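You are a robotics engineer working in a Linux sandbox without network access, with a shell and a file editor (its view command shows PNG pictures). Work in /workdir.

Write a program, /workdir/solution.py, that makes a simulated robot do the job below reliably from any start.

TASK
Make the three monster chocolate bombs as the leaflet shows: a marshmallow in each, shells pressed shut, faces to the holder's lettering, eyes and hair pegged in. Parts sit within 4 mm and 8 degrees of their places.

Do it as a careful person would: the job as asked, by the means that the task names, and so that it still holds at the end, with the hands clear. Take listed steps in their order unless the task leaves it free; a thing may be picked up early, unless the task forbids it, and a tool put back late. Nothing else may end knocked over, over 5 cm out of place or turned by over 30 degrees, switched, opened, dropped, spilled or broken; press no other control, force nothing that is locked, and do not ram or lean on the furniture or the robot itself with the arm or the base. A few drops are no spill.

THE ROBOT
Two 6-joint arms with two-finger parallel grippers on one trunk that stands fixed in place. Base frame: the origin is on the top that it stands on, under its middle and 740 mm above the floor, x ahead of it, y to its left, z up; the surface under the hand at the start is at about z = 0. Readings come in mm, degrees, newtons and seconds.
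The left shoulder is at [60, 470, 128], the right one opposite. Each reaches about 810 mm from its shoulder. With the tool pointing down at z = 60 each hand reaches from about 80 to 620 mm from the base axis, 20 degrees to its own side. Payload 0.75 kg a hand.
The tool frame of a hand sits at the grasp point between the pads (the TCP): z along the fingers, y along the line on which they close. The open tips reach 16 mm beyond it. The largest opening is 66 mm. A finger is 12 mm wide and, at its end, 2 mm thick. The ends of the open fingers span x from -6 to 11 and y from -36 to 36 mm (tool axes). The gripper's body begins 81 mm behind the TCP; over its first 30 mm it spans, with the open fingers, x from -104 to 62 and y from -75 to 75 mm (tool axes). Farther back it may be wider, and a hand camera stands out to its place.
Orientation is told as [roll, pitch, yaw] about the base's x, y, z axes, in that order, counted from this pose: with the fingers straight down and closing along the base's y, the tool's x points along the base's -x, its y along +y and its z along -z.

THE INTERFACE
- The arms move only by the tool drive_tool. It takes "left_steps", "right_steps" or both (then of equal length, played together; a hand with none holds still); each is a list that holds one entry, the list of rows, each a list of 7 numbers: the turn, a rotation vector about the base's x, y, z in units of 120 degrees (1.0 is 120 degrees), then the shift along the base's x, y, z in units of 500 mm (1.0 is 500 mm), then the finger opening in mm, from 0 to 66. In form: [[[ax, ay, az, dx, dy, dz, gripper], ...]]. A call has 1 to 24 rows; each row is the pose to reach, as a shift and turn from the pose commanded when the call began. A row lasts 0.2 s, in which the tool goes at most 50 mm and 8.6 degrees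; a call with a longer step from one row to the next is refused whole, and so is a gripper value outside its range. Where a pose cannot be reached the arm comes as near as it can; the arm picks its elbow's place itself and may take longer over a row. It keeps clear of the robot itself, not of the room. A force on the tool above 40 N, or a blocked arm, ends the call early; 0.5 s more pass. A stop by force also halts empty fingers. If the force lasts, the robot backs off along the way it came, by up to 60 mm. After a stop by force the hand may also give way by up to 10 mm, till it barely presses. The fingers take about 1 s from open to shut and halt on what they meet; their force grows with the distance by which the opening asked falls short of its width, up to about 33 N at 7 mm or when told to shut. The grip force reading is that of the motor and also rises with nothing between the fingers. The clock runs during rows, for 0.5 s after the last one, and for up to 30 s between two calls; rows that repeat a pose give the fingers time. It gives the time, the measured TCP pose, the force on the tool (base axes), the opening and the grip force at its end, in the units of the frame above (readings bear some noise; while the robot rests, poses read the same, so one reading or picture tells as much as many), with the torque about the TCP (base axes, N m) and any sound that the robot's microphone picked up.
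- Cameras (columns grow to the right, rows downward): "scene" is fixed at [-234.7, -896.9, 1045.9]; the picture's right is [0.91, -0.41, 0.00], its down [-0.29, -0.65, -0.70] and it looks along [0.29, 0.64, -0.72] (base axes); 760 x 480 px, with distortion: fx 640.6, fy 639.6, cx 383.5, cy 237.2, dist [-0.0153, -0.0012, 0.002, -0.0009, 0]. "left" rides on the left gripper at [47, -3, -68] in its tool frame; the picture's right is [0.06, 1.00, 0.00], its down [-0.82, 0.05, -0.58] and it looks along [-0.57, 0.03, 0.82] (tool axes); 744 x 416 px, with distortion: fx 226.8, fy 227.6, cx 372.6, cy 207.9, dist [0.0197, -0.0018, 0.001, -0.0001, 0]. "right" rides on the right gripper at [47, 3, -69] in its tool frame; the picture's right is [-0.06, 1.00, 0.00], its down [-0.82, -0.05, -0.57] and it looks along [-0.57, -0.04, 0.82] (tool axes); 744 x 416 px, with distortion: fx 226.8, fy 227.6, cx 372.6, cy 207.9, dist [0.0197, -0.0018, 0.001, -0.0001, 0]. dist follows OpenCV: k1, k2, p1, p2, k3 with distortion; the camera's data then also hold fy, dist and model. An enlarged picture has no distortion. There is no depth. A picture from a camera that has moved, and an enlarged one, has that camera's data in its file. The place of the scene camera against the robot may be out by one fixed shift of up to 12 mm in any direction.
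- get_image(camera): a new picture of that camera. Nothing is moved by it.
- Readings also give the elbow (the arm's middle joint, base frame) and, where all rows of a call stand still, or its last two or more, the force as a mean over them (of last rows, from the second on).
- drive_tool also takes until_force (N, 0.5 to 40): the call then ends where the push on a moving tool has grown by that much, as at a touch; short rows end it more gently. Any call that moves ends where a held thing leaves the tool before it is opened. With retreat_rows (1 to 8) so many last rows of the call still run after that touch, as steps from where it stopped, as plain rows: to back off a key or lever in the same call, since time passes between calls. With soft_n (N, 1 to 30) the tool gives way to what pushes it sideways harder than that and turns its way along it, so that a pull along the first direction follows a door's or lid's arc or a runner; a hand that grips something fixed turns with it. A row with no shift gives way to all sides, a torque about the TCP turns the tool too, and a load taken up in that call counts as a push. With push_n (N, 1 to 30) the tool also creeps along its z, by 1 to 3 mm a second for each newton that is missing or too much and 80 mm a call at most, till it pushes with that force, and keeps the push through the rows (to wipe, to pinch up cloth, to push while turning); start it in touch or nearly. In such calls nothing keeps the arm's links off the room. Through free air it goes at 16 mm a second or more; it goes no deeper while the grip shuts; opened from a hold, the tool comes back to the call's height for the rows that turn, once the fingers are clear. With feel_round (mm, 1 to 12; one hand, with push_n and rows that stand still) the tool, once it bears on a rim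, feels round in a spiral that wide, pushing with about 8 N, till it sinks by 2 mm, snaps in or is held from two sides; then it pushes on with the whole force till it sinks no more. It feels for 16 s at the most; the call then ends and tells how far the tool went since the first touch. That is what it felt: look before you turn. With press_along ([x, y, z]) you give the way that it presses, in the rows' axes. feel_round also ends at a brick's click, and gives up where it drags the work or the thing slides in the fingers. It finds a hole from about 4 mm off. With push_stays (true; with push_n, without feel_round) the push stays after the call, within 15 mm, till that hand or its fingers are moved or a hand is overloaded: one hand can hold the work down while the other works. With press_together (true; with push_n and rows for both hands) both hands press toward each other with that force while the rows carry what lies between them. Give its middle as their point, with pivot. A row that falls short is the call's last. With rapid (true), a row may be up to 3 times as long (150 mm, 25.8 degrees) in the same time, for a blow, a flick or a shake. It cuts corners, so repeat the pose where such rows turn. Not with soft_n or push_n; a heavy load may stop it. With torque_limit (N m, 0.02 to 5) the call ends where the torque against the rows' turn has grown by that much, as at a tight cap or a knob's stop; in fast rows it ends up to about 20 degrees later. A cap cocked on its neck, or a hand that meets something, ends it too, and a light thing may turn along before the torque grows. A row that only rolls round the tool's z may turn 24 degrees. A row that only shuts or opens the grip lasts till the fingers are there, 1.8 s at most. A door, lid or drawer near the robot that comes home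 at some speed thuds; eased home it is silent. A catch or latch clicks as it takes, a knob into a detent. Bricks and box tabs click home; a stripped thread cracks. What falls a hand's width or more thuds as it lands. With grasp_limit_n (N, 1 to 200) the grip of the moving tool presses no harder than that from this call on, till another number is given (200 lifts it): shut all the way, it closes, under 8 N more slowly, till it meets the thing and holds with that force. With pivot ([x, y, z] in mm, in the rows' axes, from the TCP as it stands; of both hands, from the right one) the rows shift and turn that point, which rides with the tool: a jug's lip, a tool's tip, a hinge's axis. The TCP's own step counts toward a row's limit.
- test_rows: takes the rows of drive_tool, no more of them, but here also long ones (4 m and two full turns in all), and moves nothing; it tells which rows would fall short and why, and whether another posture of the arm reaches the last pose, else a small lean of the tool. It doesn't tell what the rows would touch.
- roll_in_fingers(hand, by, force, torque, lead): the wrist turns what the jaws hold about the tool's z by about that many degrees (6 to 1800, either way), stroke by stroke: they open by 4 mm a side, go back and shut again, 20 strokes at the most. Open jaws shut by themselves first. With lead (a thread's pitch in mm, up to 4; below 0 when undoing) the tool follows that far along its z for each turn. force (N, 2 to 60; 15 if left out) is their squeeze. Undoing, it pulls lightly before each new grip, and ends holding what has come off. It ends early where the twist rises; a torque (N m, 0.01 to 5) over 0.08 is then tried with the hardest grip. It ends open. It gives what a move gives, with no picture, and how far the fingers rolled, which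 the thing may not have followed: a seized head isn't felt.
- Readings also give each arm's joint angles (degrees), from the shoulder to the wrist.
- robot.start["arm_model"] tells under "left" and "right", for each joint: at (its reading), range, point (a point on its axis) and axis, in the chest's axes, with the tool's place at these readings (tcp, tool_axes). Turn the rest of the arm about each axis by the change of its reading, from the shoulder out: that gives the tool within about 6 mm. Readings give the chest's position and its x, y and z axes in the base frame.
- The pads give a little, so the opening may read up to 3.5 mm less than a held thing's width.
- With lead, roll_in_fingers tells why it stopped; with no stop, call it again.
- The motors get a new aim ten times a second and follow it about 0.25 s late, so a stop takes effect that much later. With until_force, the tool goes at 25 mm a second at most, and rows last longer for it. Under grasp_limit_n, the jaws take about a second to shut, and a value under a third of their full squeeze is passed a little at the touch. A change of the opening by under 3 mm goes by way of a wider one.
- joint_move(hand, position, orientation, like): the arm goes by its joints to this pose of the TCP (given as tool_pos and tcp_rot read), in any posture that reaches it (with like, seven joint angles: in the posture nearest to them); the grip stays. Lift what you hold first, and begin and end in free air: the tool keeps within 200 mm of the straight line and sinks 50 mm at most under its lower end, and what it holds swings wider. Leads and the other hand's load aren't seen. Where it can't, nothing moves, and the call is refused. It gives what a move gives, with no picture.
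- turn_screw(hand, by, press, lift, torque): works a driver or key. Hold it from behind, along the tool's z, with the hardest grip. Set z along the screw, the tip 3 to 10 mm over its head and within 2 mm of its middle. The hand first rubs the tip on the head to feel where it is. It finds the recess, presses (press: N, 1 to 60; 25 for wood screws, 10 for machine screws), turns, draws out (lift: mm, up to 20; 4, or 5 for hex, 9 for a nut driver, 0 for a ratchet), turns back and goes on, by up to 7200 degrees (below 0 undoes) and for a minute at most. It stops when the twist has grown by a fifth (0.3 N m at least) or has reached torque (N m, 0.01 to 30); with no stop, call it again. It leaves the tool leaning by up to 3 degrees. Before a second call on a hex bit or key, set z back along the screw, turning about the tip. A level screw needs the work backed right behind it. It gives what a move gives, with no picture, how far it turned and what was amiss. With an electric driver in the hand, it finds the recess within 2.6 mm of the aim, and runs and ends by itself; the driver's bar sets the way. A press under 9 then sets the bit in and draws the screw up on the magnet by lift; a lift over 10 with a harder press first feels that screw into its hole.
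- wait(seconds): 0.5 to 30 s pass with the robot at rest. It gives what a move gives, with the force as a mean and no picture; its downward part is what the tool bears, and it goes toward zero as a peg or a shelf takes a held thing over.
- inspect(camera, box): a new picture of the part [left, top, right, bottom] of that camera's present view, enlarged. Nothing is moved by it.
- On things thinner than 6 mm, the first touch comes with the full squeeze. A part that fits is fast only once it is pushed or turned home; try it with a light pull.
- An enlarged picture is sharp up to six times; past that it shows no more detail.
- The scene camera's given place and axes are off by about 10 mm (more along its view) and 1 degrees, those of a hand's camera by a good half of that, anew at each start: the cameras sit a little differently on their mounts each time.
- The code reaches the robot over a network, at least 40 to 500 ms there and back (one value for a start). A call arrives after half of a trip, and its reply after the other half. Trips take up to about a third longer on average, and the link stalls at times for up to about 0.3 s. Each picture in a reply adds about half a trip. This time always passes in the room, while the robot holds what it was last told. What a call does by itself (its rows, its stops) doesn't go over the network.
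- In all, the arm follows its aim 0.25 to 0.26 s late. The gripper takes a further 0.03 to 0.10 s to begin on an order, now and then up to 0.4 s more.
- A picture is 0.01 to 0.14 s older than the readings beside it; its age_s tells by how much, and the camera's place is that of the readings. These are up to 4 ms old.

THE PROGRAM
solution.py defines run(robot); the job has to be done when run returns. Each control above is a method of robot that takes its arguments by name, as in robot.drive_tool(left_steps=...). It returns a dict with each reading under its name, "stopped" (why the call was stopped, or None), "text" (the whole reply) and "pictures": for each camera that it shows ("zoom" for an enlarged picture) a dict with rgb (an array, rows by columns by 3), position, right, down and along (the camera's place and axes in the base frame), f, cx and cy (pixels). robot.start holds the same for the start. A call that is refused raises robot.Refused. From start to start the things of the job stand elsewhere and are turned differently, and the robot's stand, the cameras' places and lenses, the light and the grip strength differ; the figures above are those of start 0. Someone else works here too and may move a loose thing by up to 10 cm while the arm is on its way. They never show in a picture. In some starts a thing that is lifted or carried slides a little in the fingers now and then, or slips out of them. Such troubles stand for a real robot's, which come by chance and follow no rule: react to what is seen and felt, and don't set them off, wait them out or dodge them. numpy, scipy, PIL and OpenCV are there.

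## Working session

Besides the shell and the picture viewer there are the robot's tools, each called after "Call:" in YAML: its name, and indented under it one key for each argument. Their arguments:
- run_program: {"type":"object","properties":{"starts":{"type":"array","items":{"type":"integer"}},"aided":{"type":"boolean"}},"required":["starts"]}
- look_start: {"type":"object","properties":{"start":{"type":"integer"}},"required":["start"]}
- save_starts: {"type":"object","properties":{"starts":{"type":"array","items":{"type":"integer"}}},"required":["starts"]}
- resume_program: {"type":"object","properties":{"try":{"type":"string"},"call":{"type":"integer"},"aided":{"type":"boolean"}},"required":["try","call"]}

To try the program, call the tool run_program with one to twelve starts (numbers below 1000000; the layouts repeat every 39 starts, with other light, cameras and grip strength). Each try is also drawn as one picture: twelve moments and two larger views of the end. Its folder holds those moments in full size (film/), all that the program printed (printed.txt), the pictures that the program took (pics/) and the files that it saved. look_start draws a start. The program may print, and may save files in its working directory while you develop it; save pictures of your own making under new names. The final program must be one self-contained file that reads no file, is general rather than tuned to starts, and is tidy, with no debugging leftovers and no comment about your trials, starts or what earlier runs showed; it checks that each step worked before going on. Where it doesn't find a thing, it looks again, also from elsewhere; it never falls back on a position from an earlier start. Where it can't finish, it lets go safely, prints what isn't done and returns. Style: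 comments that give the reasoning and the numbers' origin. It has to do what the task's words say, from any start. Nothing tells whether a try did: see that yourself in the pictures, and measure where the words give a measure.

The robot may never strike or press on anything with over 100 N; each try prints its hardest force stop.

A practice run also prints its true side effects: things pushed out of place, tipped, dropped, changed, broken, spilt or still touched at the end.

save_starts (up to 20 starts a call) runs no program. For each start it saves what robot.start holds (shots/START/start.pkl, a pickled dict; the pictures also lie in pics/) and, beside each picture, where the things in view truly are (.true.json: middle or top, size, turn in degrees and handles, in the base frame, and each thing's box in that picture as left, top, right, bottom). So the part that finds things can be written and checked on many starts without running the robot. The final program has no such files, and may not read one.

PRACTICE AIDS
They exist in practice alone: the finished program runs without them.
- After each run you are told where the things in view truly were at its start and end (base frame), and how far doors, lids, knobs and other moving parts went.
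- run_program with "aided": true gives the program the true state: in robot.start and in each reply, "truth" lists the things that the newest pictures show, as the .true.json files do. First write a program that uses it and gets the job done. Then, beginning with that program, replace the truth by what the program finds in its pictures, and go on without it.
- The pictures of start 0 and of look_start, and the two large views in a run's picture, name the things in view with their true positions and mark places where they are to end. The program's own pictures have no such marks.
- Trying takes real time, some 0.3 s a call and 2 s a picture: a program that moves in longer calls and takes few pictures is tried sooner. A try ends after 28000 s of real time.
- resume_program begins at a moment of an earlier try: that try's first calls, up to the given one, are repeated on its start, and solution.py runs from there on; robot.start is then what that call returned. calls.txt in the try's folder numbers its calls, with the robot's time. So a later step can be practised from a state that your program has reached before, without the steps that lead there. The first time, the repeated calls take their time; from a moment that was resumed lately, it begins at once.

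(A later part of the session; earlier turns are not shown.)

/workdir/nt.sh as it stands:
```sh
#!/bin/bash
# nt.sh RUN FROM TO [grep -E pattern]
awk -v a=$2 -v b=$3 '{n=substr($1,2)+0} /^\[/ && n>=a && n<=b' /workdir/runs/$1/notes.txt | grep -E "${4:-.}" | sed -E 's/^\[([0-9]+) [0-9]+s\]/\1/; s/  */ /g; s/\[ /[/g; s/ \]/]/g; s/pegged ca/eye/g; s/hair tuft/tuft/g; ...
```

View /workdir/runs/046_start153/film.png

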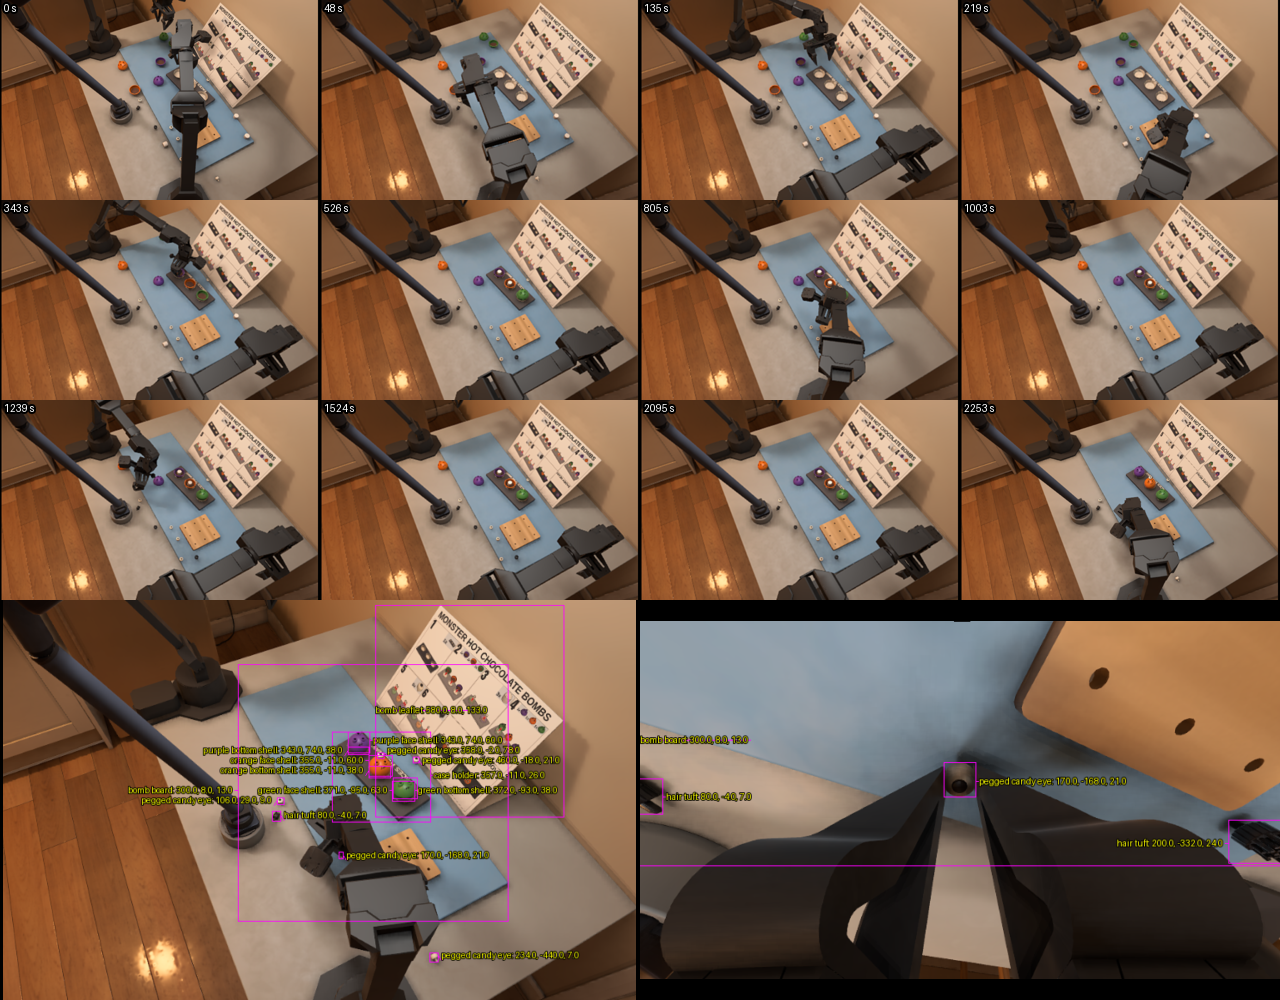

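```bash
cd /workdir; W=175 ./nt.sh 046_start153 260 400 | grep -v " truth $\| truth$\|spots" | cut -c1-170
```

```text
260 truth mm[344 74 45] t0 y-136; pB[343 73 38] t0 y61;
260 follow mm 0.98 ok moved [0.5 0.3 0.8 -0.3 -0.1 -0] [341.8 70.4 36.2] tilt 0.3@112 yaw 9
260 base pB 0.96 ok moved [-0.2 -0.1 0 -0.3 0.1 -0] [341 70 26.3] tilt 0.3@77 yaw 9
260 PLAN gF [403 361 28] tilt 2 cost 4.1 left lean 39 to goal [370.3 -98.4 49.5] tilt 0.1@-5 yaw 9 0.3s
262 follow gF 0.76 ok moved [-0.3 -0.5 0.7 -0.3 0.5 0] [402.9 360.4 17] tilt 1.3@171 yaw 48
266 descend 4 miss [-0.3 -1.2 -0.9] rot 0.2 F [-3 -1 5] 0>-0.1/5
267 grip 53.9
270 truth gB[373 -95 38] t0 y97; mm[373 -96 45] t0 y82;
270 hold gF 0.74 ok gap 53.9 moved [-0.2 0.2 -0.2 0.1 0.2 0.3] [315.4 -77.6 82.9] tilt 0.5@14 yaw 10
270 base gB 0.83 ok moved [-0.3 0 0.5 -0.1 -0.1 0] [369.9 -98.4 26.8] tilt 0.2@139 yaw 9
270 follow mm 0.96 ok moved [-0.5 0.3 0.8 0.1 0 -0] [369.1 -99.3 36.6] tilt 0.1@-80 yaw 9
273 descend 3 miss [-0 0.4 0.7] rot 0.5 F [-1 6 0]
278 bear 6 miss [-0.6 1.8 -3.9] gap 54 0>1.7/2 0>4.0/2 3>3.9/6 6>3.7/8 0>0.1/1 
282 truth gB[373 -95 38] t0 y98; mm[373 -96 45] t0 y83;
282 follow gF 0.49 BAD moved [1.2 -3.4 2.2 7.5 -1 -3] [371 -101.7 52] tilt 7.5@-100 yaw 6
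282 TROUBLE the gF did not stay as it was put
287 truth gB[373 -95 38] t0 y98; mm[373 -96 45] t0 y83;
287 id g [370 -98 59] 1 gF/13:0.35 gF^/168:0.29 gF^/146:0.28
289 truth gB[373 -95 38] t0 y98; mm[373 -96 45] t0 y83;
289 id g [370 -98 59] 2 gF/12:0.61 gF^/177:0.20 gF^/146:0.18
289 -> gF [370.3 -98.9 63.5] tilt 12.4@108 yaw 10
289 DO square_up
291 truth gB[373 -95 38] t0 y98; mm[373 -96 45] t0 y83;
291 follow gF 0.73 ok moved [-0.2 -0.5 0.1 -0.8 0.9 0.2] [370.9 -101.8 52.1] tilt 12.9@104 yaw 10
295 descend 4 miss [0.2 0.1 2.4] rot 0.1 F [-1 -2 1]
296 grip 54.1
299 truth gB[371 -96 38] t0 y97; mm[370 -97 45] t0 y82;
299 follow gF 0.46 BAD moved [-0.8 -3.1 0.9 -5.4 -3.1 -2.5] [369.1 -101.4 50.7] tilt 6.4@119 yaw 8
299 TROUBLE the gF did not drop into place
302 truth gB[371 -96 38] t0 y97; mm[370 -97 45] t0 y82;
302 id g [370 -98 54] 1 gF/10:0.49 gF^/157:0.27 gF^/146:0.21
304 truth gB[371 -96 38] t0 y97; mm[370 -97 45] t0 y82;
304 id g [370 -98 54] 2 gF/10:0.75 gF^/175:0.26 gF^/149:0.17
304 -> gF [367.8 -100.7 63.6] tilt 10.2@99 yaw 7
304 DO square_up
306 truth gB[371 -96 38] t0 y97; mm[370 -97 45] t0 y82;
306 follow gF 0.58 ok moved [-0.9 -0.2 0.8 -0.6 -0.6 0.8] [367.3 -103 53] tilt 10.9@102 yaw 8
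309 descend 3 miss [0.2 0.7 -0.7] rot 0.2 F [0 -0 2]
310 grip 54.9
313 truth gB[372 -96 38] t0 y99; mm[371 -97 45] t0 y84;
313 follow gF 0.38 BAD moved [-2 -3.3 1.2 -5.7 0.4 5.4] [367.8 -101.6 51] tilt 5.8@90 yaw 13
313 TROUBLE the gF did not drop into place
316 truth gB[372 -96 38] t0 y99; mm[371 -97 45] t0 y84;
316 id g [370 -98 54] 1 gF/10:0.49 gF^/168:0.35 gF^/159:0.24
318 truth gB[372 -96 38] t0 y99; mm[371 -97 45] t0 y84;
318 id g [370 -98 54] 2 gF/11:0.64 gF^/139:0.23 gF^/178:0.22
318 -> gF [369 -100.2 62.8] tilt 10.8@104 yaw 10
318 DO square_up
320 truth gB[372 -96 38] t0 y99; mm[371 -97 45] t0 y84;
320 follow gF 0.53 ok moved [-0.5 -0.2 1.1 0.1 0.7 0.1] [369 -102.5 52.4] tilt 10.6@101 yaw 10
323 descend 3 miss [-0.8 -0.4 -0.7] rot 0.2 F [1 0 2]
324 grip 54.6
327 truth gB[372 -96 38] t0 y100; mm[372 -97 45] t0 y85;
327 follow gF 0.43 BAD moved [-0.8 -3.8 1.5 -7.2 -0.8 0.5] [369 -102.2 51.4] tilt 7.4@97 yaw 11
327 TROUBLE the gF did not drop into place
330 truth gB[372 -96 38] t0 y100; mm[372 -97 45] t0 y85;
330 id g [370 -98 54] 1 gF/11:0.51 gF^/172:0.30 gF^/156:0.21
332 truth gB[372 -96 38] t0 y100; mm[372 -97 45] t0 y85;
332 id g [370 -98 54] 2 gF/10:0.61 gF^/177:0.26 gF^/144:0.18
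332 -> gF [369.3 -100.8 63.6] tilt 10.0@103 yaw 10
332 DO square_up
334 truth gB[372 -96 38] t0 y100; mm[372 -97 45] t0 y85;
334 follow gF 0.62 ok moved [-0.5 0 0.8 -0.6 -0.5 0.4] [369.3 -102.8 52.8] tilt 10.7@105 yaw 11
337 descend 3 miss [-0.1 -0.1 -0] rot 0.3 F [1 -1 1]
338 grip 54.9
341 truth gB[372 -95 38] t0 y101; mm[371 -97 45] t0 y86;
341 follow gF 0.33 BAD moved [-1.6 -2.5 1 -4.8 -1 1.7] [368.2 -100.8 50.8] tilt 5.1@104 yaw 12
341 TROUBLE the gF did not drop into place
344 truth gB[372 -95 38] t0 y101; mm[371 -97 45] t0 y86;
344 id g [370 -98 54] 1 gF/11:0.50 gF^/173:0.25 gF^/145:0.25
346 truth gB[372 -95 38] t0 y101; mm[371 -97 45] t0 y86;
346 id g [370 -98 54] 2 gF/10:0.61 gF^/177:0.25 gF^/143:0.19
346 -> gF [368.8 -99.8 63.6] tilt 10.1@102 yaw 9
346 PLAN gF [369 -100 64] tilt 10 cost 0.3 right lean 3 to goal [369.9 -98.4 49.8] tilt 0.2@139 yaw 9 0.4s
349 truth gB[372 -95 38] t0 y101; mm[371 -97 45] t0 y86;
349 follow gF 0.65 ok moved [-0.1 0.1 -0.6 -2.7 0.7 -1] [369.1 -101.8 51.5] tilt 12.6@96 yaw 8
353 descend 4 miss [0.5 0.2 1.3] rot 0.3 F [2 1 2]
354 grip 54.6
357 truth gB[380 -120 67] t13 y102; mm[380 -123 74] t13 y87;
357 hold gF 0.54 ok gap 54.6 moved [-0.2 -0.9 0.2 -0.7 -0.3 -0.1] [377.9 -129.2 80.3] tilt 0.9@128 yaw 10
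357 base gB 0 BAD moved [-1 -0.1 -0.1 0 -0 -0] [368.9 -98.5 26.2] tilt 0.0@-157 yaw 9
357 TROUBLE the place for the gF is not as it was
357 DO put_back
358 grip 54.6
363 descend 3 miss [0.4 0.5 -0] rot 0.4 F [1 1 4]
365 DO settle_doubt
365 DO recheck
367 truth gB[370 -96 38] t0 y101; mm[370 -98 45] t0 y86;
367 base gB 0.39 BAD moved [-2.3 -1.1 -0.3 0.1 -0 0] [367.6 -99.5 26] tilt 0.1@-119 yaw 9
369 truth gB[370 -96 38] t0 y101; mm[370 -98 45] t0 y86;
369 base gB 0.33 BAD moved [0.3 -4.5 2.7 0.2 -0.1 -0] [370.2 -102.9 29] tilt 0.2@-131 yaw 9
371 truth gB[370 -96 38] t0 y101; mm[370 -98 45] t0 y86;
371 base gB 0.49 BAD moved [-1.8 -3.9 4.9 0.2 -0.2 -0] [368.2 -102.3 31.2] tilt 0.3@-142 yaw 9
371 DO find_slab
378 slab 0.83 moved [0.2 0.2 -0 0 -0 0.2]
378 DO recheck
381 truth gB[370 -96 38] t0 y101; mm[370 -98 45] t0 y86;
381 base gB 0.5 BAD moved [-2.2 -4.3 4.7 0.1 -0.4 -0] [368.3 -102.4 31] tilt 0.4@-166 yaw 10
383 truth gB[370 -96 38] t0 y101; mm[370 -98 45] t0 y86;
383 base gB 0.32 BAD moved [-3.2 -1.9 1.5 0 0.1 -0] [367.3 -100.1 27.8] tilt 0.1@-33 yaw 10
385 truth gB[370 -96 38] t0 y101; mm[370 -98 45] t0 y86;
385 base gB 0.38 BAD moved [-2.9 -1.5 0.7 0 -0 0] [367.6 -99.6 27] tilt 0.0@-144 yaw 10
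385 DO search_seats
387 truth gB[370 -96 38] t0 y101; mm[370 -98 45] t0 y86;
387 id g [370 -98 54] 1 gF/9:0.44 gF^/172:0.26 gF^/144:0.22
389 truth gB[370 -96 38] t0 y101; mm[370 -98 45] t0 y86;
389 id g [370 -98 54] 2 gF/10:0.68 gF^/169:0.27 gF^/141:0.17
389 -> gF [367.4 -100.8 63.5] tilt 10.4@101 yaw 10
389 PLAN gF [367 -101 64] tilt 10 cost 0.3 right lean 5 to goal [370.4 -98.1 49.8] tilt 0.2@139 yaw 10 0.4s
391 truth gB[370 -96 38] t0 y101; mm[370 -98 45] t0 y86;
391 follow gF 0.66 ok moved [-0.3 0.3 -0.2 -0.1 -0 -0.1] [367.5 -102.6 51.9] tilt 10.4@101 yaw 10
394 descend 3 miss [0.4 0.9 0.2] rot 0.5 F [2 2 2]
395 grip 54.6
398 truth gB[384 -58 72] t15 y111; mm[385 -62 79] t15 y96;
398 hold gF 0.79 ok gap 54.2 moved [0.1 0.7 -0 -1.8 2.1 -2.4] [380.9 -69.4 85.9] tilt 2.3@49 yaw 7
398 base gB 0.08 BAD moved [1.4 -3.7 -0.5 0.1 0 0] [371.8 -101.8 25.8] tilt 0.1@-66 yaw 10
398 follow mm 0.1 BAD moved [-3.2 2.6 0.8 -0 0.1 -0] [366.4 -96.5 37.4] tilt 0.1@30 yaw 10
398 TROUBLE the mm has moved in its shell
398 DO put_back
399 grip 54.2
```

```bash
cd /workdir && wc -l src/*.py && cat src/j_job.py
```

```text
   111 src/a_geom.py
   267 src/b_arm.py
   234 src/c_view.py
   171 src/d_shapes.py
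   120 src/dev_log.py
   159 src/e_calib.py
    75 src/f_world.py
   217 src/g_find.py
   247 src/h_plan.py
   210 src/i_scout.py
   551 src/j_job.py
  2362 total


# ---------------------------------------------------------------- the job

# The shells snap shut at 5 to 10 N; the press is repeated harder if that is not heard.
PRESSES = (12, 17, 22)
# The fingertips go this much deeper round a face than the planning, which keeps them clear of the ground.
SINK = 2.3
# Where a peg is tried next if it meets no hole, along and across the camera's line of sight.
PECKS = np.array([[0, 0], [0, 0], [1.7, 0], [-1.7, 0], [0, 1.5], [0, -1.5]])


def recipe(world):
    """The seats of all parts, in the leaflet's order of steps."""
    # A shell's x is where the mouth goes: toward the lettering, on the holder's -y side.
    bowls = [Seat(world, BOWLS[colour], HOLDER, shift(case + 2.3 * Z) @ turn(Z, -90), 4) for colour, case in zip(COLOURS, CASES)]
    fillings = [Seat(world, MARSHMALLOWS, bowl, shift(9 * Z)) for bowl in bowls]
    faces = [Seat(world, FACES[colour], bowl, shift(BOWL_HEIGHT * Z), LIP, TOUCH) for colour, bowl in zip(COLOURS, bowls)]
    pegs = [Seat(world, kind, face, shift(socket - PEG_LENGTH * Z), PEG_LENGTH, TOUCH)
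            for kind, sockets in ((EYES, SOCKETS[:2]), (TUFTS, SOCKETS[2:])) for face in faces for socket in sockets]
    return bowls + fillings + faces + pegs


class Job(Scout):
    """Fills the seats one by one.

    A step that fails raises Trouble and leaves notes for recover(): leads are places where a
    lost part may be, and doubted is a base that did not look as expected.
    """

    def __init__(self, robot):
        super().__init__(robot)
        self.seats, self.leads = recipe(self.world), []
        self.carrier = self.taken_at = self.doubted = self.vouched = None
        self.upset = False

    def loose(self, kind):
        return [part for part in self.world.parts if part.kind.stands_for is kind and all(part is not seat.part for seat in self.seats)]

    def seats_on(self, base):
        return [seat for seat in self.seats if seat.base is base]

    def lose(self, part, why, foot=None):
        """Forget a part that is not where it should be, and note where to look for it."""
        point = part.centre
        point[2] = SPOT_HEIGHT + (self.world.floor(point[None])[0] if foot is None else foot)
        self.leads.append(Spot(part.kind.family, point, 1))
        self.world.parts.remove(part)
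        if part is self.held:
            self.held = None
        return Trouble(f'the {part.kind.name} {why}')

    def vacate(self, seat, why):
        """Count a seated part as lost, and all that was built on it."""
        for above in self.seats_on(seat):
            if above.part:
                self.vacate(above, why)
        part, seat.part = seat.part, None
        return self.lose(part, why, seat.bottom)

    # ------------------------------------------------------------ checking

    def match(self, base, view, lean=1.5):
        """Refit a slab, or the shell in a seat with the parts on it masked. False if it is not there."""
        if not isinstance(base, Seat):
            slabs = self.world.slabs
            T, agreement = fit(base, slabs[base], [view], (3, 2, 1.5, 1), np.array([2, 2, 0.3, 0.01, 0.01, 0.2]))
            if agreement > 0.5:
                slabs[base] = shift([*T[:2, 3], slabs[base][2, 3]]) @ turn(Z, heading(T[:3, 0]))
            return agreement > 0.5
        shell, clear = base.part, view.clear.copy()
        filled = [seat for seat in self.seats_on(base) if seat.part]
        for seat in filled:
            view.hide(apply(seat.part.pose, seat.kind.shape.points), 1)
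        upright = tipped_to(shift((base.pose[2, 3] - shell.pose[2, 3]) * Z) @ shell.pose, Z)
        T, agreement = refit(shell.kind, upright, view, [2, 2, 1], [lean, lean, 4] if shell.kind.faced else [0.5, 0.5, 0.01])
        view.clear = clear
        if sound(shell.kind, agreement):
            for seat in filled:
                seat.part.pose = T @ inverse(shell.pose) @ seat.part.pose
            shell.pose = T
        return sound(shell.kind, agreement)

    def recheck(self, seat):
        """Look with free hands at a seated shell, and see which pegs a face really has."""
        shell, views = seat.part, []
        top = apply(shell.pose, [(shell.kind.top + 12) * Z])[0]
        for _ in range(3):
            views.append(self.look_from(top, 12, views, apply(shell.pose, shell.kind.bounds * [1.1, 1.1, 1.5]), 160))
            if self.match(seat, views[-1], 4):
                break
        else:
            return False
        for socket in self.seats_on(seat) * shell.kind.faced:
            filled = upright_in(socket, views[-1])
            if socket.part and not filled:
                print('Trouble:', self.vacate(socket, 'is not straight in its socket'))
            elif filled and not socket.part:
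                self.world.parts = [part for part in self.world.parts if norm(place(part.pose) - place(socket.pose)) > 7]
                self.world.parts.append(Part(socket.kind, socket.pose))
                socket.take(self.world.parts[-1])
        return True

    def find_holder(self):
        """Someone may have moved the holder, and with it all that it carries."""
        move = self.find_slab(HOLDER)
        for seat in self.seats:
            if seat.part:
                seat.part.pose = move @ seat.part.pose

    def search_seats(self, kind):
        """Look for a missing part in the empty seats of its size, which the wide views leave out."""
        for seat in self.seats:
            if self.missing(kind) and not seat.part and self.ready(seat) and seat.kind.width == kind.width:
                self.examine(Spot(kind.family, np.r_[seat.pose[:2, 3], seat.bottom + SPOT_HEIGHT], 1))

    def capped(self, seat):
        """Whether a loose face lies on the shell in this seat, and hides it."""
        lid = self.seats_on(seat)[-1]
        if lid.kind.faced:
            self.search_seats(lid.kind)
        return lid.kind.faced and any(lid.blocked_by(face) for face in self.loose(lid.kind))

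    def settle_doubt(self, base):
        """Find out what has become of a slab or a seated shell."""
        if base is BOARD:
            self.find_slab(BOARD)
        elif base is HOLDER:
            self.find_holder()
        elif not self.recheck(base):
            self.find_holder()
            if not self.recheck(base) and not self.capped(base):
                raise self.vacate(base, 'has left its place')
        self.vouched = base

    # ------------------------------------------------------------ picking

    def plan(self, goal):
        """The first leg toward filling a seat.

        Like parts are shared out among the like seats so that few need a detour, which counts as 12.
        """
        parts = self.loose(goal.kind)
        # Whatever lies in the seat must be moved first: to sit better, or out of the way.
        for part in [part for kind in KINDS for part in self.loose(kind) if goal.blocked_by(part)][:1]:
            parts = [part]
            if part.kind.stands_for is not goal.kind:
                goal = resting_places(self.world, self.arms, part, part.kind.steady)[0]
        seats = [goal] + [seat for seat in self.seats if seat.kind is goal.kind and seat is not goal and not seat.part and self.ready(seat)]
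        legs = [[first_leg(self.world, self.arms, part, seat, False) for part in parts] for seat in seats[:len(parts)]]
        costs = np.minimum([[leg.cost for leg in row] for row in legs], 12)
        # Easy parts go first, which makes room round the others.
        costs[0] *= 1.1
        leg = legs[0][linear_sum_assignment(costs)[1][0]]
        for part in sorted(parts, key=lambda part: part is not leg.part):
            if leg.cost > (8 if part is leg.part else 99):
                leg = first_leg(self.world, self.arms, part, goal, True)
        if not np.isfinite(leg.cost) and parts[0].kind.slim:
            leg = min((endwise_leg(self.world, arm, part) for arm in self.arms for part in parts), key=lambda leg: leg.cost)
        if not np.isfinite(leg.cost):
            raise self.lose(parts[0], 'cannot be taken as it seems to lie')
        return leg

    def grasp(self, arm, part, tool):
        """Come down on a part and close the fingers. False if they do not hold its width."""
        # A face is held by its form only below its rim, so the fingers go nearly to the ground.
        room = self.world.clearance(apply(tool, finger_points(arm.opening)), [part]).min()
        tool = shift(-min(SINK * part.kind.faced, room + 2) * Z) @ tool
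        arm.descend(tool, 1.3)
        if arm.above(tool) < -2.5:
            # A joint has broken free of its friction and let the hand sink too deep.
            arm.descend(tool, 1.3)
        if arm.above(tool) < 5:
            arm.grip(0, grasp_limit_n=part.kind.force)
        part.hold = inverse(arm.pose) @ part.pose
        part.hold[1, 3] -= apply(part.hold, [part.kind.middle])[0, 1]
        if self.holding(arm, part):
            return True
        arm.grip(opening_for(part.span))
        return False

    @staticmethod
    def holding(arm, part):
        """The pads give, so the gap reads up to 3.5 mm less than the width."""
        return -5.5 < arm.gap - part.span < 2

    def pick(self, leg):
        """Take a part as planned, having looked once more where it is."""
        part, arm, kind = leg.part, leg.arm, leg.part.kind
        foot, part.hold = part.bottom, inverse(leg.grasp)
        self.travel(arm, arm.reach(shift(HOVER * Z) @ part.pose @ leg.grasp), opening_for(part.span), part)
        if not follow(part, self.look(arm, apply(part.pose, kind.bounds * 1.35))):
            raise self.lose(part, 'is no longer where it was', foot)
        if not self.grasp(arm, part, part.pose @ leg.grasp):
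            raise self.lose(part, 'was not between the fingers as it should be', foot)
        self.held, self.carrier, self.taken_at, arm.snapped = part, arm, arm.pose, False
        self.rise(arm)

    def put_back(self):
        """Return the held part to where it came from, to be looked at anew; unless it has fallen."""
        part, arm = self.held, self.carrier
        arm.grip(0)
        if not self.holding(arm, part):
            part.pose = arm.pose @ part.hold
            self.lose(part, 'has slipped')
            return
        self.rise(arm, 15)
        self.travel(arm, arm.reach(shift(HOVER * Z) @ self.taken_at), part=part)
        arm.descend(self.taken_at, 2)
        arm.grip(opening_for(part.span))
        self.lose(part, 'was put back', part.bottom)

    # ------------------------------------------------------------ placing

    def cheapest(self, arm, tools, opening, part, degrees=100):
        """The least awkward of these tool poses; turning the hand by so many degrees costs 1."""
        turns = norm(rotation_between(arm.pose, tools))
        costs = working_costs(self.world, arm, tools, opening, part) + turns / degrees
        if not np.isfinite(costs.min()):
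            self.world.mishaps.append(tools[turns.argmin()])
            raise Trouble(f'the hand finds no room for its work on the {part.kind.name}')
        return tools[costs.argmin()]

    def tool_for(self, arm, seat, degrees):
        """A tool pose that puts the held part on its seat; a round part may take any spin."""
        part, spins = self.held, np.zeros(1)
        if not part.kind.faced:
            spins = level_spins(seat.pose, 7.5) + 90 - heading(part.hold[1, :3])
        target = seat.pose @ turn(Z, spins)
        if part.kind is MARSHMALLOWS:
            target = np.r_[target, target @ shift(2 * part.kind.middle) @ turn(turn(Z, heading(part.hold[1, :3]))[:3, 0], 180)]
        # At the end of its reach the hand may have to leave the part a little aslant; it settles when let go.
        for slants in ([0], [-4, 4], [-9, 9] if seat.base is MAT else [-6, 6]):
            holds = shift(place(part.hold)) @ turn(Y, slants) @ shift(-place(part.hold)) @ part.hold
            with suppress(Trouble):
                return self.cheapest(arm, np.concatenate(target @ inverse(holds)[:, None]), opening_for(part.span, True), part, degrees)
        raise Trouble(f'the hand finds no way to put the {part.kind.name} down')

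    def stand_off(self, arm, tool, seat):
        """A posture above a tool pose, drawn back till the camera sees the seat clear of the held part."""
        part = self.held
        tools = shift((HOVER + seat.entry - 6) * Z - np.arange(0, 61, 4)[:, None] * unit(tool[:3, 0] * [1, 1, 0])) @ tool
        points = np.r_[HAND_BODY, finger_points(arm.gap), apply(part.hold, part.kind.bounds)]
        costs = 99 * (self.world.clearance(apply(tools, points), [part]).min(1) < 5) + 99 * np.maximum(-arm.leeway(arm.solve(tools)), 0)
        held, placed = (apply(T @ part.hold, [part.kind.middle])[..., 0, :] - place(arm.mount) for T in (np.eye(4), inverse(tools) @ tool))
        apart = heading(placed[:, [2, 0]]) - heading(held[[2, 0]])
        return arm.reach(tools[np.argmin(abs(apart - (11.5 + 0.26 * part.kind.width)) + costs + 0.01 * np.arange(len(tools)))])

    def surroundings(self, seat):
        """Points that a picture should hold to show a seat and what it belongs to."""
        if isinstance(seat.base, Seat):
            return apply(seat.base.part.pose, seat.base.kind.bounds * 1.1)
        return apply(seat.pose, ring(20 if seat.base is MAT else 65, 0, 12))

    def line_up(self, arm, seat):
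        """Bring the held part near a seat, look how it is held and where the seat is; returns the tool's goal."""
        part = self.held
        for _ in range(2):
            tool = self.tool_for(arm, seat, 100)
            self.travel(arm, self.stand_off(arm, tool, seat), part=part)
            view = self.look(arm, np.r_[apply(arm.pose @ part.hold, part.kind.bounds * 1.2), self.surroundings(seat)])
            if not self.holding(arm, part) or not check_hold(part, view):
                raise Trouble(f'the {part.kind.name} is not in the fingers as it was')
            view.hide(apply(view.tool @ part.hold, part.kind.shape.points), 1)
            if seat.base is not MAT and not self.match(seat.base, view) and seat.base is not self.vouched:
                self.doubted = seat.base
                self.world.mishaps.append(tool)
                raise Trouble(f'the place for the {part.kind.name} is not as it was')
            if seat.kind.faced and isinstance(seat.base, Seat):
                # This is the last chance to see the marshmallow.
                filling = self.seats_on(seat.base)[0]
                if not (follow(filling.part, view) and filling.holds(filling.part)):
                    raise self.vacate(filling, 'has moved in its shell')
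            tool = self.tool_for(arm, seat, 8)
            # What the camera has measured holds only for nearly the same posture.
            if norm(rotation_between(arm.pose, tool)) < 12:
                break
        return tool

    def lifts_bomb(self, arm, seat):
        """Raise a peg by less than a paper case is deep, and see whether the bomb comes with it."""
        face, before = seat.base.part, arm.tip
        self.rise(arm, 11)
        view = self.look(arm, self.surroundings(seat))
        view.hide(apply(view.tool @ self.held.hold, seat.kind.shape.points), 1)
        T, _ = max((refit(face.kind, shift(share * (arm.tip - before)) @ face.pose, view, [2, 2, 1], [3, 3, 4]) for share in (0, 1)),
                   key=lambda result: result[1])
        return T[2, 3] > face.pose[2, 3] + 3.5

    def lead_in(self, arm, seat):
        """Lower the held part into its seat. If it lands on the rim, lift it, look and try again."""
        part = self.held
        for tries, peck in enumerate(PECKS[:None if seat.kind.pegged else 3]):
            tool = self.line_up(arm, seat)
            tool = shift(unit(tool[:3, :2].T * [1, 1, 0]).T @ peck) @ tool
            if seat.force:
                arm.descend(shift((seat.entry + 2) * Z) @ tool, 0.7)
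                arm.bear_down(tool, seat.force)
            else:
                arm.descend(tool, 1.0)
            # Heights are good to 2 mm, seldom worse; a peg on the rim stands 8 mm too high.
            height, stalled = arm.above(tool), arm.pose
            low = height < (2.5 if seat.kind.pegged and not tries else 4.2 + SINK * seat.kind.faced)
            # A face's lip has 2 mm of play; much farther aside, it rides on the rim.
            if arm.snapped or low and not (seat.kind.faced and norm(arm.miss(tool)[:2]) > 3.2):
                return
            if low:
                # The fingertips may have caught the bottom shell too, so from now on this is the place to go back to.
                self.taken_at = stalled
            if seat.kind.pegged and isinstance(seat.base, Seat) and self.lifts_bomb(arm, seat):
                arm.bear_down(stalled, seat.force)
                return
            if part.kind.slim and height > 4.2:
                # A touch at another height than the rim's shows an error in depth, which the picture could not.
                sight = unit(place(arm.mount) - apply(part.hold, [part.kind.middle])[0])
                steep = tool[2, :3] @ sight
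                part.hold = shift(np.clip(seat.entry - height, -10, 3) * steep / (steep**2 + 0.25) * sight) @ part.hold
            self.rise(arm, HOVER - arm.above(stalled))
        self.world.mishaps.append(tool)
        self.doubted = None if seat.base is MAT else seat.base
        raise Trouble(f'the {seat.kind.name} does not go in')

    def put(self, arm, seat):
        """Set the held part on a seat, let go, and look whether it has stayed there."""
        part, kind = self.held, self.held.kind
        self.lead_in(arm, seat)
        # Any spring left in the joints would push the part aside as the fingers open. A fingertip that
        # rests on a bottom shell's rim tilts it, and letting it rock back would jolt the marshmallow.
        arm.drive([raised(arm, arm.joints, 1.3 * (kind.faced and not arm.snapped))], pace=0.2, push=0)
        arm.grip(opening_for(part.span, True))
        self.held, part.pose = None, seat.pose
        seat.tries += 1
        self.rise(arm)
        part.shut = arm.snapped and kind.faced
        view = self.look(arm, np.r_[apply(part.pose, kind.bounds * 1.35), self.surroundings(seat)])
        if kind.pegged and isinstance(seat.base, Seat):
            if not covered(seat, view):
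                self.doubted = seat.base
                raise self.lose(part, 'did not stay in its socket', seat.bottom)
        elif not follow(part, view) and not part.shut:
            raise self.lose(part, 'did not stay as it was put', part.bottom)
        if kind is MARSHMALLOWS and isinstance(seat.base, Seat):
            view.hide(apply(part.pose, kind.shape.points), 1)
            self.match(seat.base, view)

    def tip_over(self, arm, seat):
        """Let an overturned shell go where it can fall upright; it then has to be found anew."""
        part = self.held
        tool = self.tool_for(arm, seat, 100)
        self.travel(arm, arm.reach(shift(HOVER * Z) @ tool), part=part)
        arm.descend(tool, 3)
        arm.grip(OPEN)
        self.rise(arm)
        # It rolls on by about its radius, the way that its axis swings.
        part.pose = shift(place(seat.pose) - SHELL * axis_of(seat.pose) * [1, 1, 0])
        self.lose(part, 'was let go')

    def working_arm(self, tools, opening, part):
        """The arm and the tool pose, out of these, that suit best."""
        costs = [working_costs(self.world, arm, tools, opening, part).min() + self.parked(arm) for arm in self.arms]
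        arm = self.arms[np.argmin(costs)]
        return arm, self.cheapest(arm, tools, opening, part)

    def hover_over(self, face, tools, opening):
        """Take a hand above the best of these tool poses. Returns it, and that pose as it sees the face from there."""
        arm, tool = self.working_arm(tools, opening, face)
        self.travel(arm, arm.reach(shift(HOVER * Z) @ tool), opening)
        before = place(face.pose)
        if not follow(face, self.look(arm, apply(face.pose, face.kind.bounds * 1.2))):
            self.world.mishaps.append(tool)
            raise self.lose(face, 'is not as it was put', face.bottom)
        return arm, shift(place(face.pose) - before) @ tool

    def press_shut(self, face, seat):
        """Press on a face's crown with the closed fingertips till the shells are heard to snap."""
        turns = downward(*grid(np.arange(0, 360, 15), np.arange(-30, 31, 10)).T)
        for force in PRESSES:
            if face.shut:
                break
            arm, tool = self.hover_over(face, shift(place(face.pose) + (SHELL + 0.5) * Z) @ turns @ shift(-TIP), 2)
            if not seat.holds(face):
                break
            arm.snapped = False
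            arm.descend(shift(3 * Z) @ tool, 1.0)
            arm.bear_down(tool, force)
            self.rise(arm)
            # Shells that sit flush after the hardest press have snapped unheard.
            face.shut = arm.snapped or (force == PRESSES[-1] and place(face.pose)[2] < place(seat.pose)[2] + 1.5)
        return face.shut

    def square_up(self, face, seat):
        """Squeeze a cocked face and its bottom shell along the way that it leans, so that its lip drops in."""
        seat.tries += 1
        local = inverse(seat.pose) @ face.pose
        spins = heading(axis_of(local)) + grid([-90, 90], [-30, -15, 0, 15, 30]).sum(1)
        arm, tool = self.hover_over(face, shift(place(face.pose) - place(seat.pose)) @ seat.pose @ grasps(face.kind, spins), OPEN)
        self.grasp(arm, face, shift((seat.pose[2, 3] - face.pose[2, 3]) * Z) @ tool)
        arm.grip(OPEN)
        self.rise(arm)
        face.pose = seat.pose @ turn(Z, heading(local[:3, 0]))
        if not follow(face, self.look(arm, apply(face.pose, face.kind.bounds * 1.35))):
            raise self.lose(face, 'did not drop into place', seat.bottom)

    def straighten(self, seat):
        """Turn a finished bomb in its case till it faces the lettering; the pegs tend to turn it."""
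        face = seat.part
        for _ in range(5):
            if not self.recheck(seat):
                self.settle_doubt(seat)
            target = seat.base.pose @ seat.offset
            off, turns = (place(face.pose) - place(target)) * [1, 1, 0], rotation_between(target, face.pose)
            # A case centres its bomb to 2.2 mm, which is better than the two arms agree; only a gross offset tells.
            off = off * (norm(off) > 6)
            if abs(turns[2]) < 3 and norm(turns[:2]) < 5.5 and not off.any():
                return True
            arm, tool = self.working_arm(face.pose @ grasps(face.kind, np.arange(0, 360, 15)), OPEN, face)
            grasp = inverse(face.pose) @ tool
            self.travel(arm, arm.reach(shift(HOVER * Z) @ tool), OPEN)
            self.match(seat, self.look(arm, apply(face.pose, face.kind.bounds * 1.3)), 4)
            if self.grasp(arm, face, face.pose @ grasp):
                # It is barely lifted, so that it cannot fall.
                spot = place(face.pose) - off + Z
                arm.drive([arm.reach(shift(spot - place(target)) @ target @ inverse(face.hold))], pace=0.15, push=0)
                move = arm.pose @ face.hold @ inverse(face.pose)
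                arm.grip(OPEN)
                for part in [face] + [socket.part for socket in self.seats_on(seat) if socket.part]:
                    part.pose = move @ part.pose
            self.rise(arm)
        return False

    # ------------------------------------------------------------ the course of the work

    def recover(self):
        """After any trouble: free the hand, take it clear, and look for whatever is in doubt."""
        if self.held:
            self.put_back()
        for arm in self.arms:
            if self.upset and not self.parked(arm):
                self.rise(arm)
        self.upset = False
        if self.doubted:
            base, self.doubted = self.doubted, None
            self.settle_doubt(base)
        while self.leads:
            lead = self.leads.pop()
            if self.lacking(lead.family):
                self.examine(lead)
            if self.lacking(lead.family):
                self.take_stock(self.views_round(lead.point), lead.point)

    def advance(self, goal):
        """One step toward filling a seat: accept a part that sits there, look for one, or move one."""
        if goal.part or not self.ready(goal):
            return
        parts = self.loose(goal.kind)
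        there = next((part for part in parts if part.shut or goal.holds(part)), None)
        if there and (not goal.kind.faced or self.press_shut(there, goal)):
            goal.take(there)
            self.vouched = None
        elif parts and goal.cocks(parts[0]) and goal.tries < 5:
            self.square_up(parts[0], goal)
        elif parts:
            leg = self.plan(goal)
            tool = leg.part.pose @ leg.grasp
            try:
                self.pick(leg)
                (self.tip_over if leg.part.kind.rights_at else self.put)(leg.arm, leg.seat)
            except Trouble:
                self.world.mishaps.append(tool)
                raise
        else:
            self.look_for(goal.kind)

    def look_for(self, wanted):
        """Search the holder for a missing part, then all the table."""
        self.find_holder()
        self.search_seats(wanted)
        if self.loose(wanted):
            return
        # One of the loose parts may have been taken for something else, so start afresh.
        for kind in KINDS:
            if kind.family == wanted.family and self.rounds:
                self.world.parts = [part for part in self.world.parts if part not in self.loose(kind)]
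        self.search_all()

    def ready(self, seat):
        """Whether the earlier steps on this seat's bomb are done."""
        if not isinstance(seat.base, Seat):
            return True
        return bool(seat.base.part) and (not seat.kind.faced or bool(self.seats_on(seat.base)[0].part))

    def attempt(self, step, *arguments):
        """Do a step with free hands and fresh knowledge; report any trouble and leave it to the next.

        The errors other than Trouble come from a picture or a fit that has nothing to go on.
        """
        try:
            self.recover()
            return step(*arguments)
        except (Trouble, ValueError, IndexError, cv2.error, self.robot.Refused) as trouble:
            print('Trouble:', trouble)
            self.upset = True

    def due(self, seat):
        """Whether a seat can be worked on; after five searches of the table a missing part is given up."""
        return not seat.part and self.ready(seat) and bool(self.rounds < 5 or self.leads or self.loose(seat.kind))

    def build(self):
        """Fill the seats, always the earliest step first, then true up the bombs. Returns what is left undone."""
        faces, crooked = [seat for seat in self.seats if seat.kind.faced], []
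        for _ in range(3):
            turns = [seat for seat in self.seats for _ in range(12)]
            while seat := next(filter(self.due, turns), None):
                turns.remove(seat)
                self.attempt(self.advance, seat)
            self.attempt(self.find_holder)
            crooked = [seat for seat in faces if seat.part and not self.attempt(self.straighten, seat)]
            if all(seat.part for seat in self.seats) and not crooked:
                break
        return ([f'one {seat.kind.name} is not in place' for seat in self.seats if not seat.part]
                + [f'the {seat.kind.name} is not seen to sit straight' for seat in crooked])

    def leave(self):
        """Let go of anything still held, low down, and fold both arms away."""
        with suppress(Trouble):
            if self.held:
                self.put_back()
        with suppress(Trouble):
            if self.held:
                self.carrier.descend(shift((self.taken_at[2, 3] - self.carrier.pose[2, 3]) * Z) @ self.carrier.pose, 9)
                self.carrier.grip(OPEN)
        for arm in self.arms:
            with suppress(Trouble):
                self.park(arm)

    def work(self):
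        """Do the whole job. Returns what is left undone."""
        while self.rounds < 3:
            self.attempt(lambda: self.take_stock(self.calibrate()))
            if LEAFLET in self.world.slabs:
                self.sought = KINDS + OVERTURNED
                return self.build()
            self.rounds += 1
        return ['the holder was not found, so nothing is built']


def run(robot):
    job = Job(robot)
    undone = job.work()
    job.leave()
    print('Not done: ' + '; '.join(undone) if undone else 'All three bombs are made.')
```

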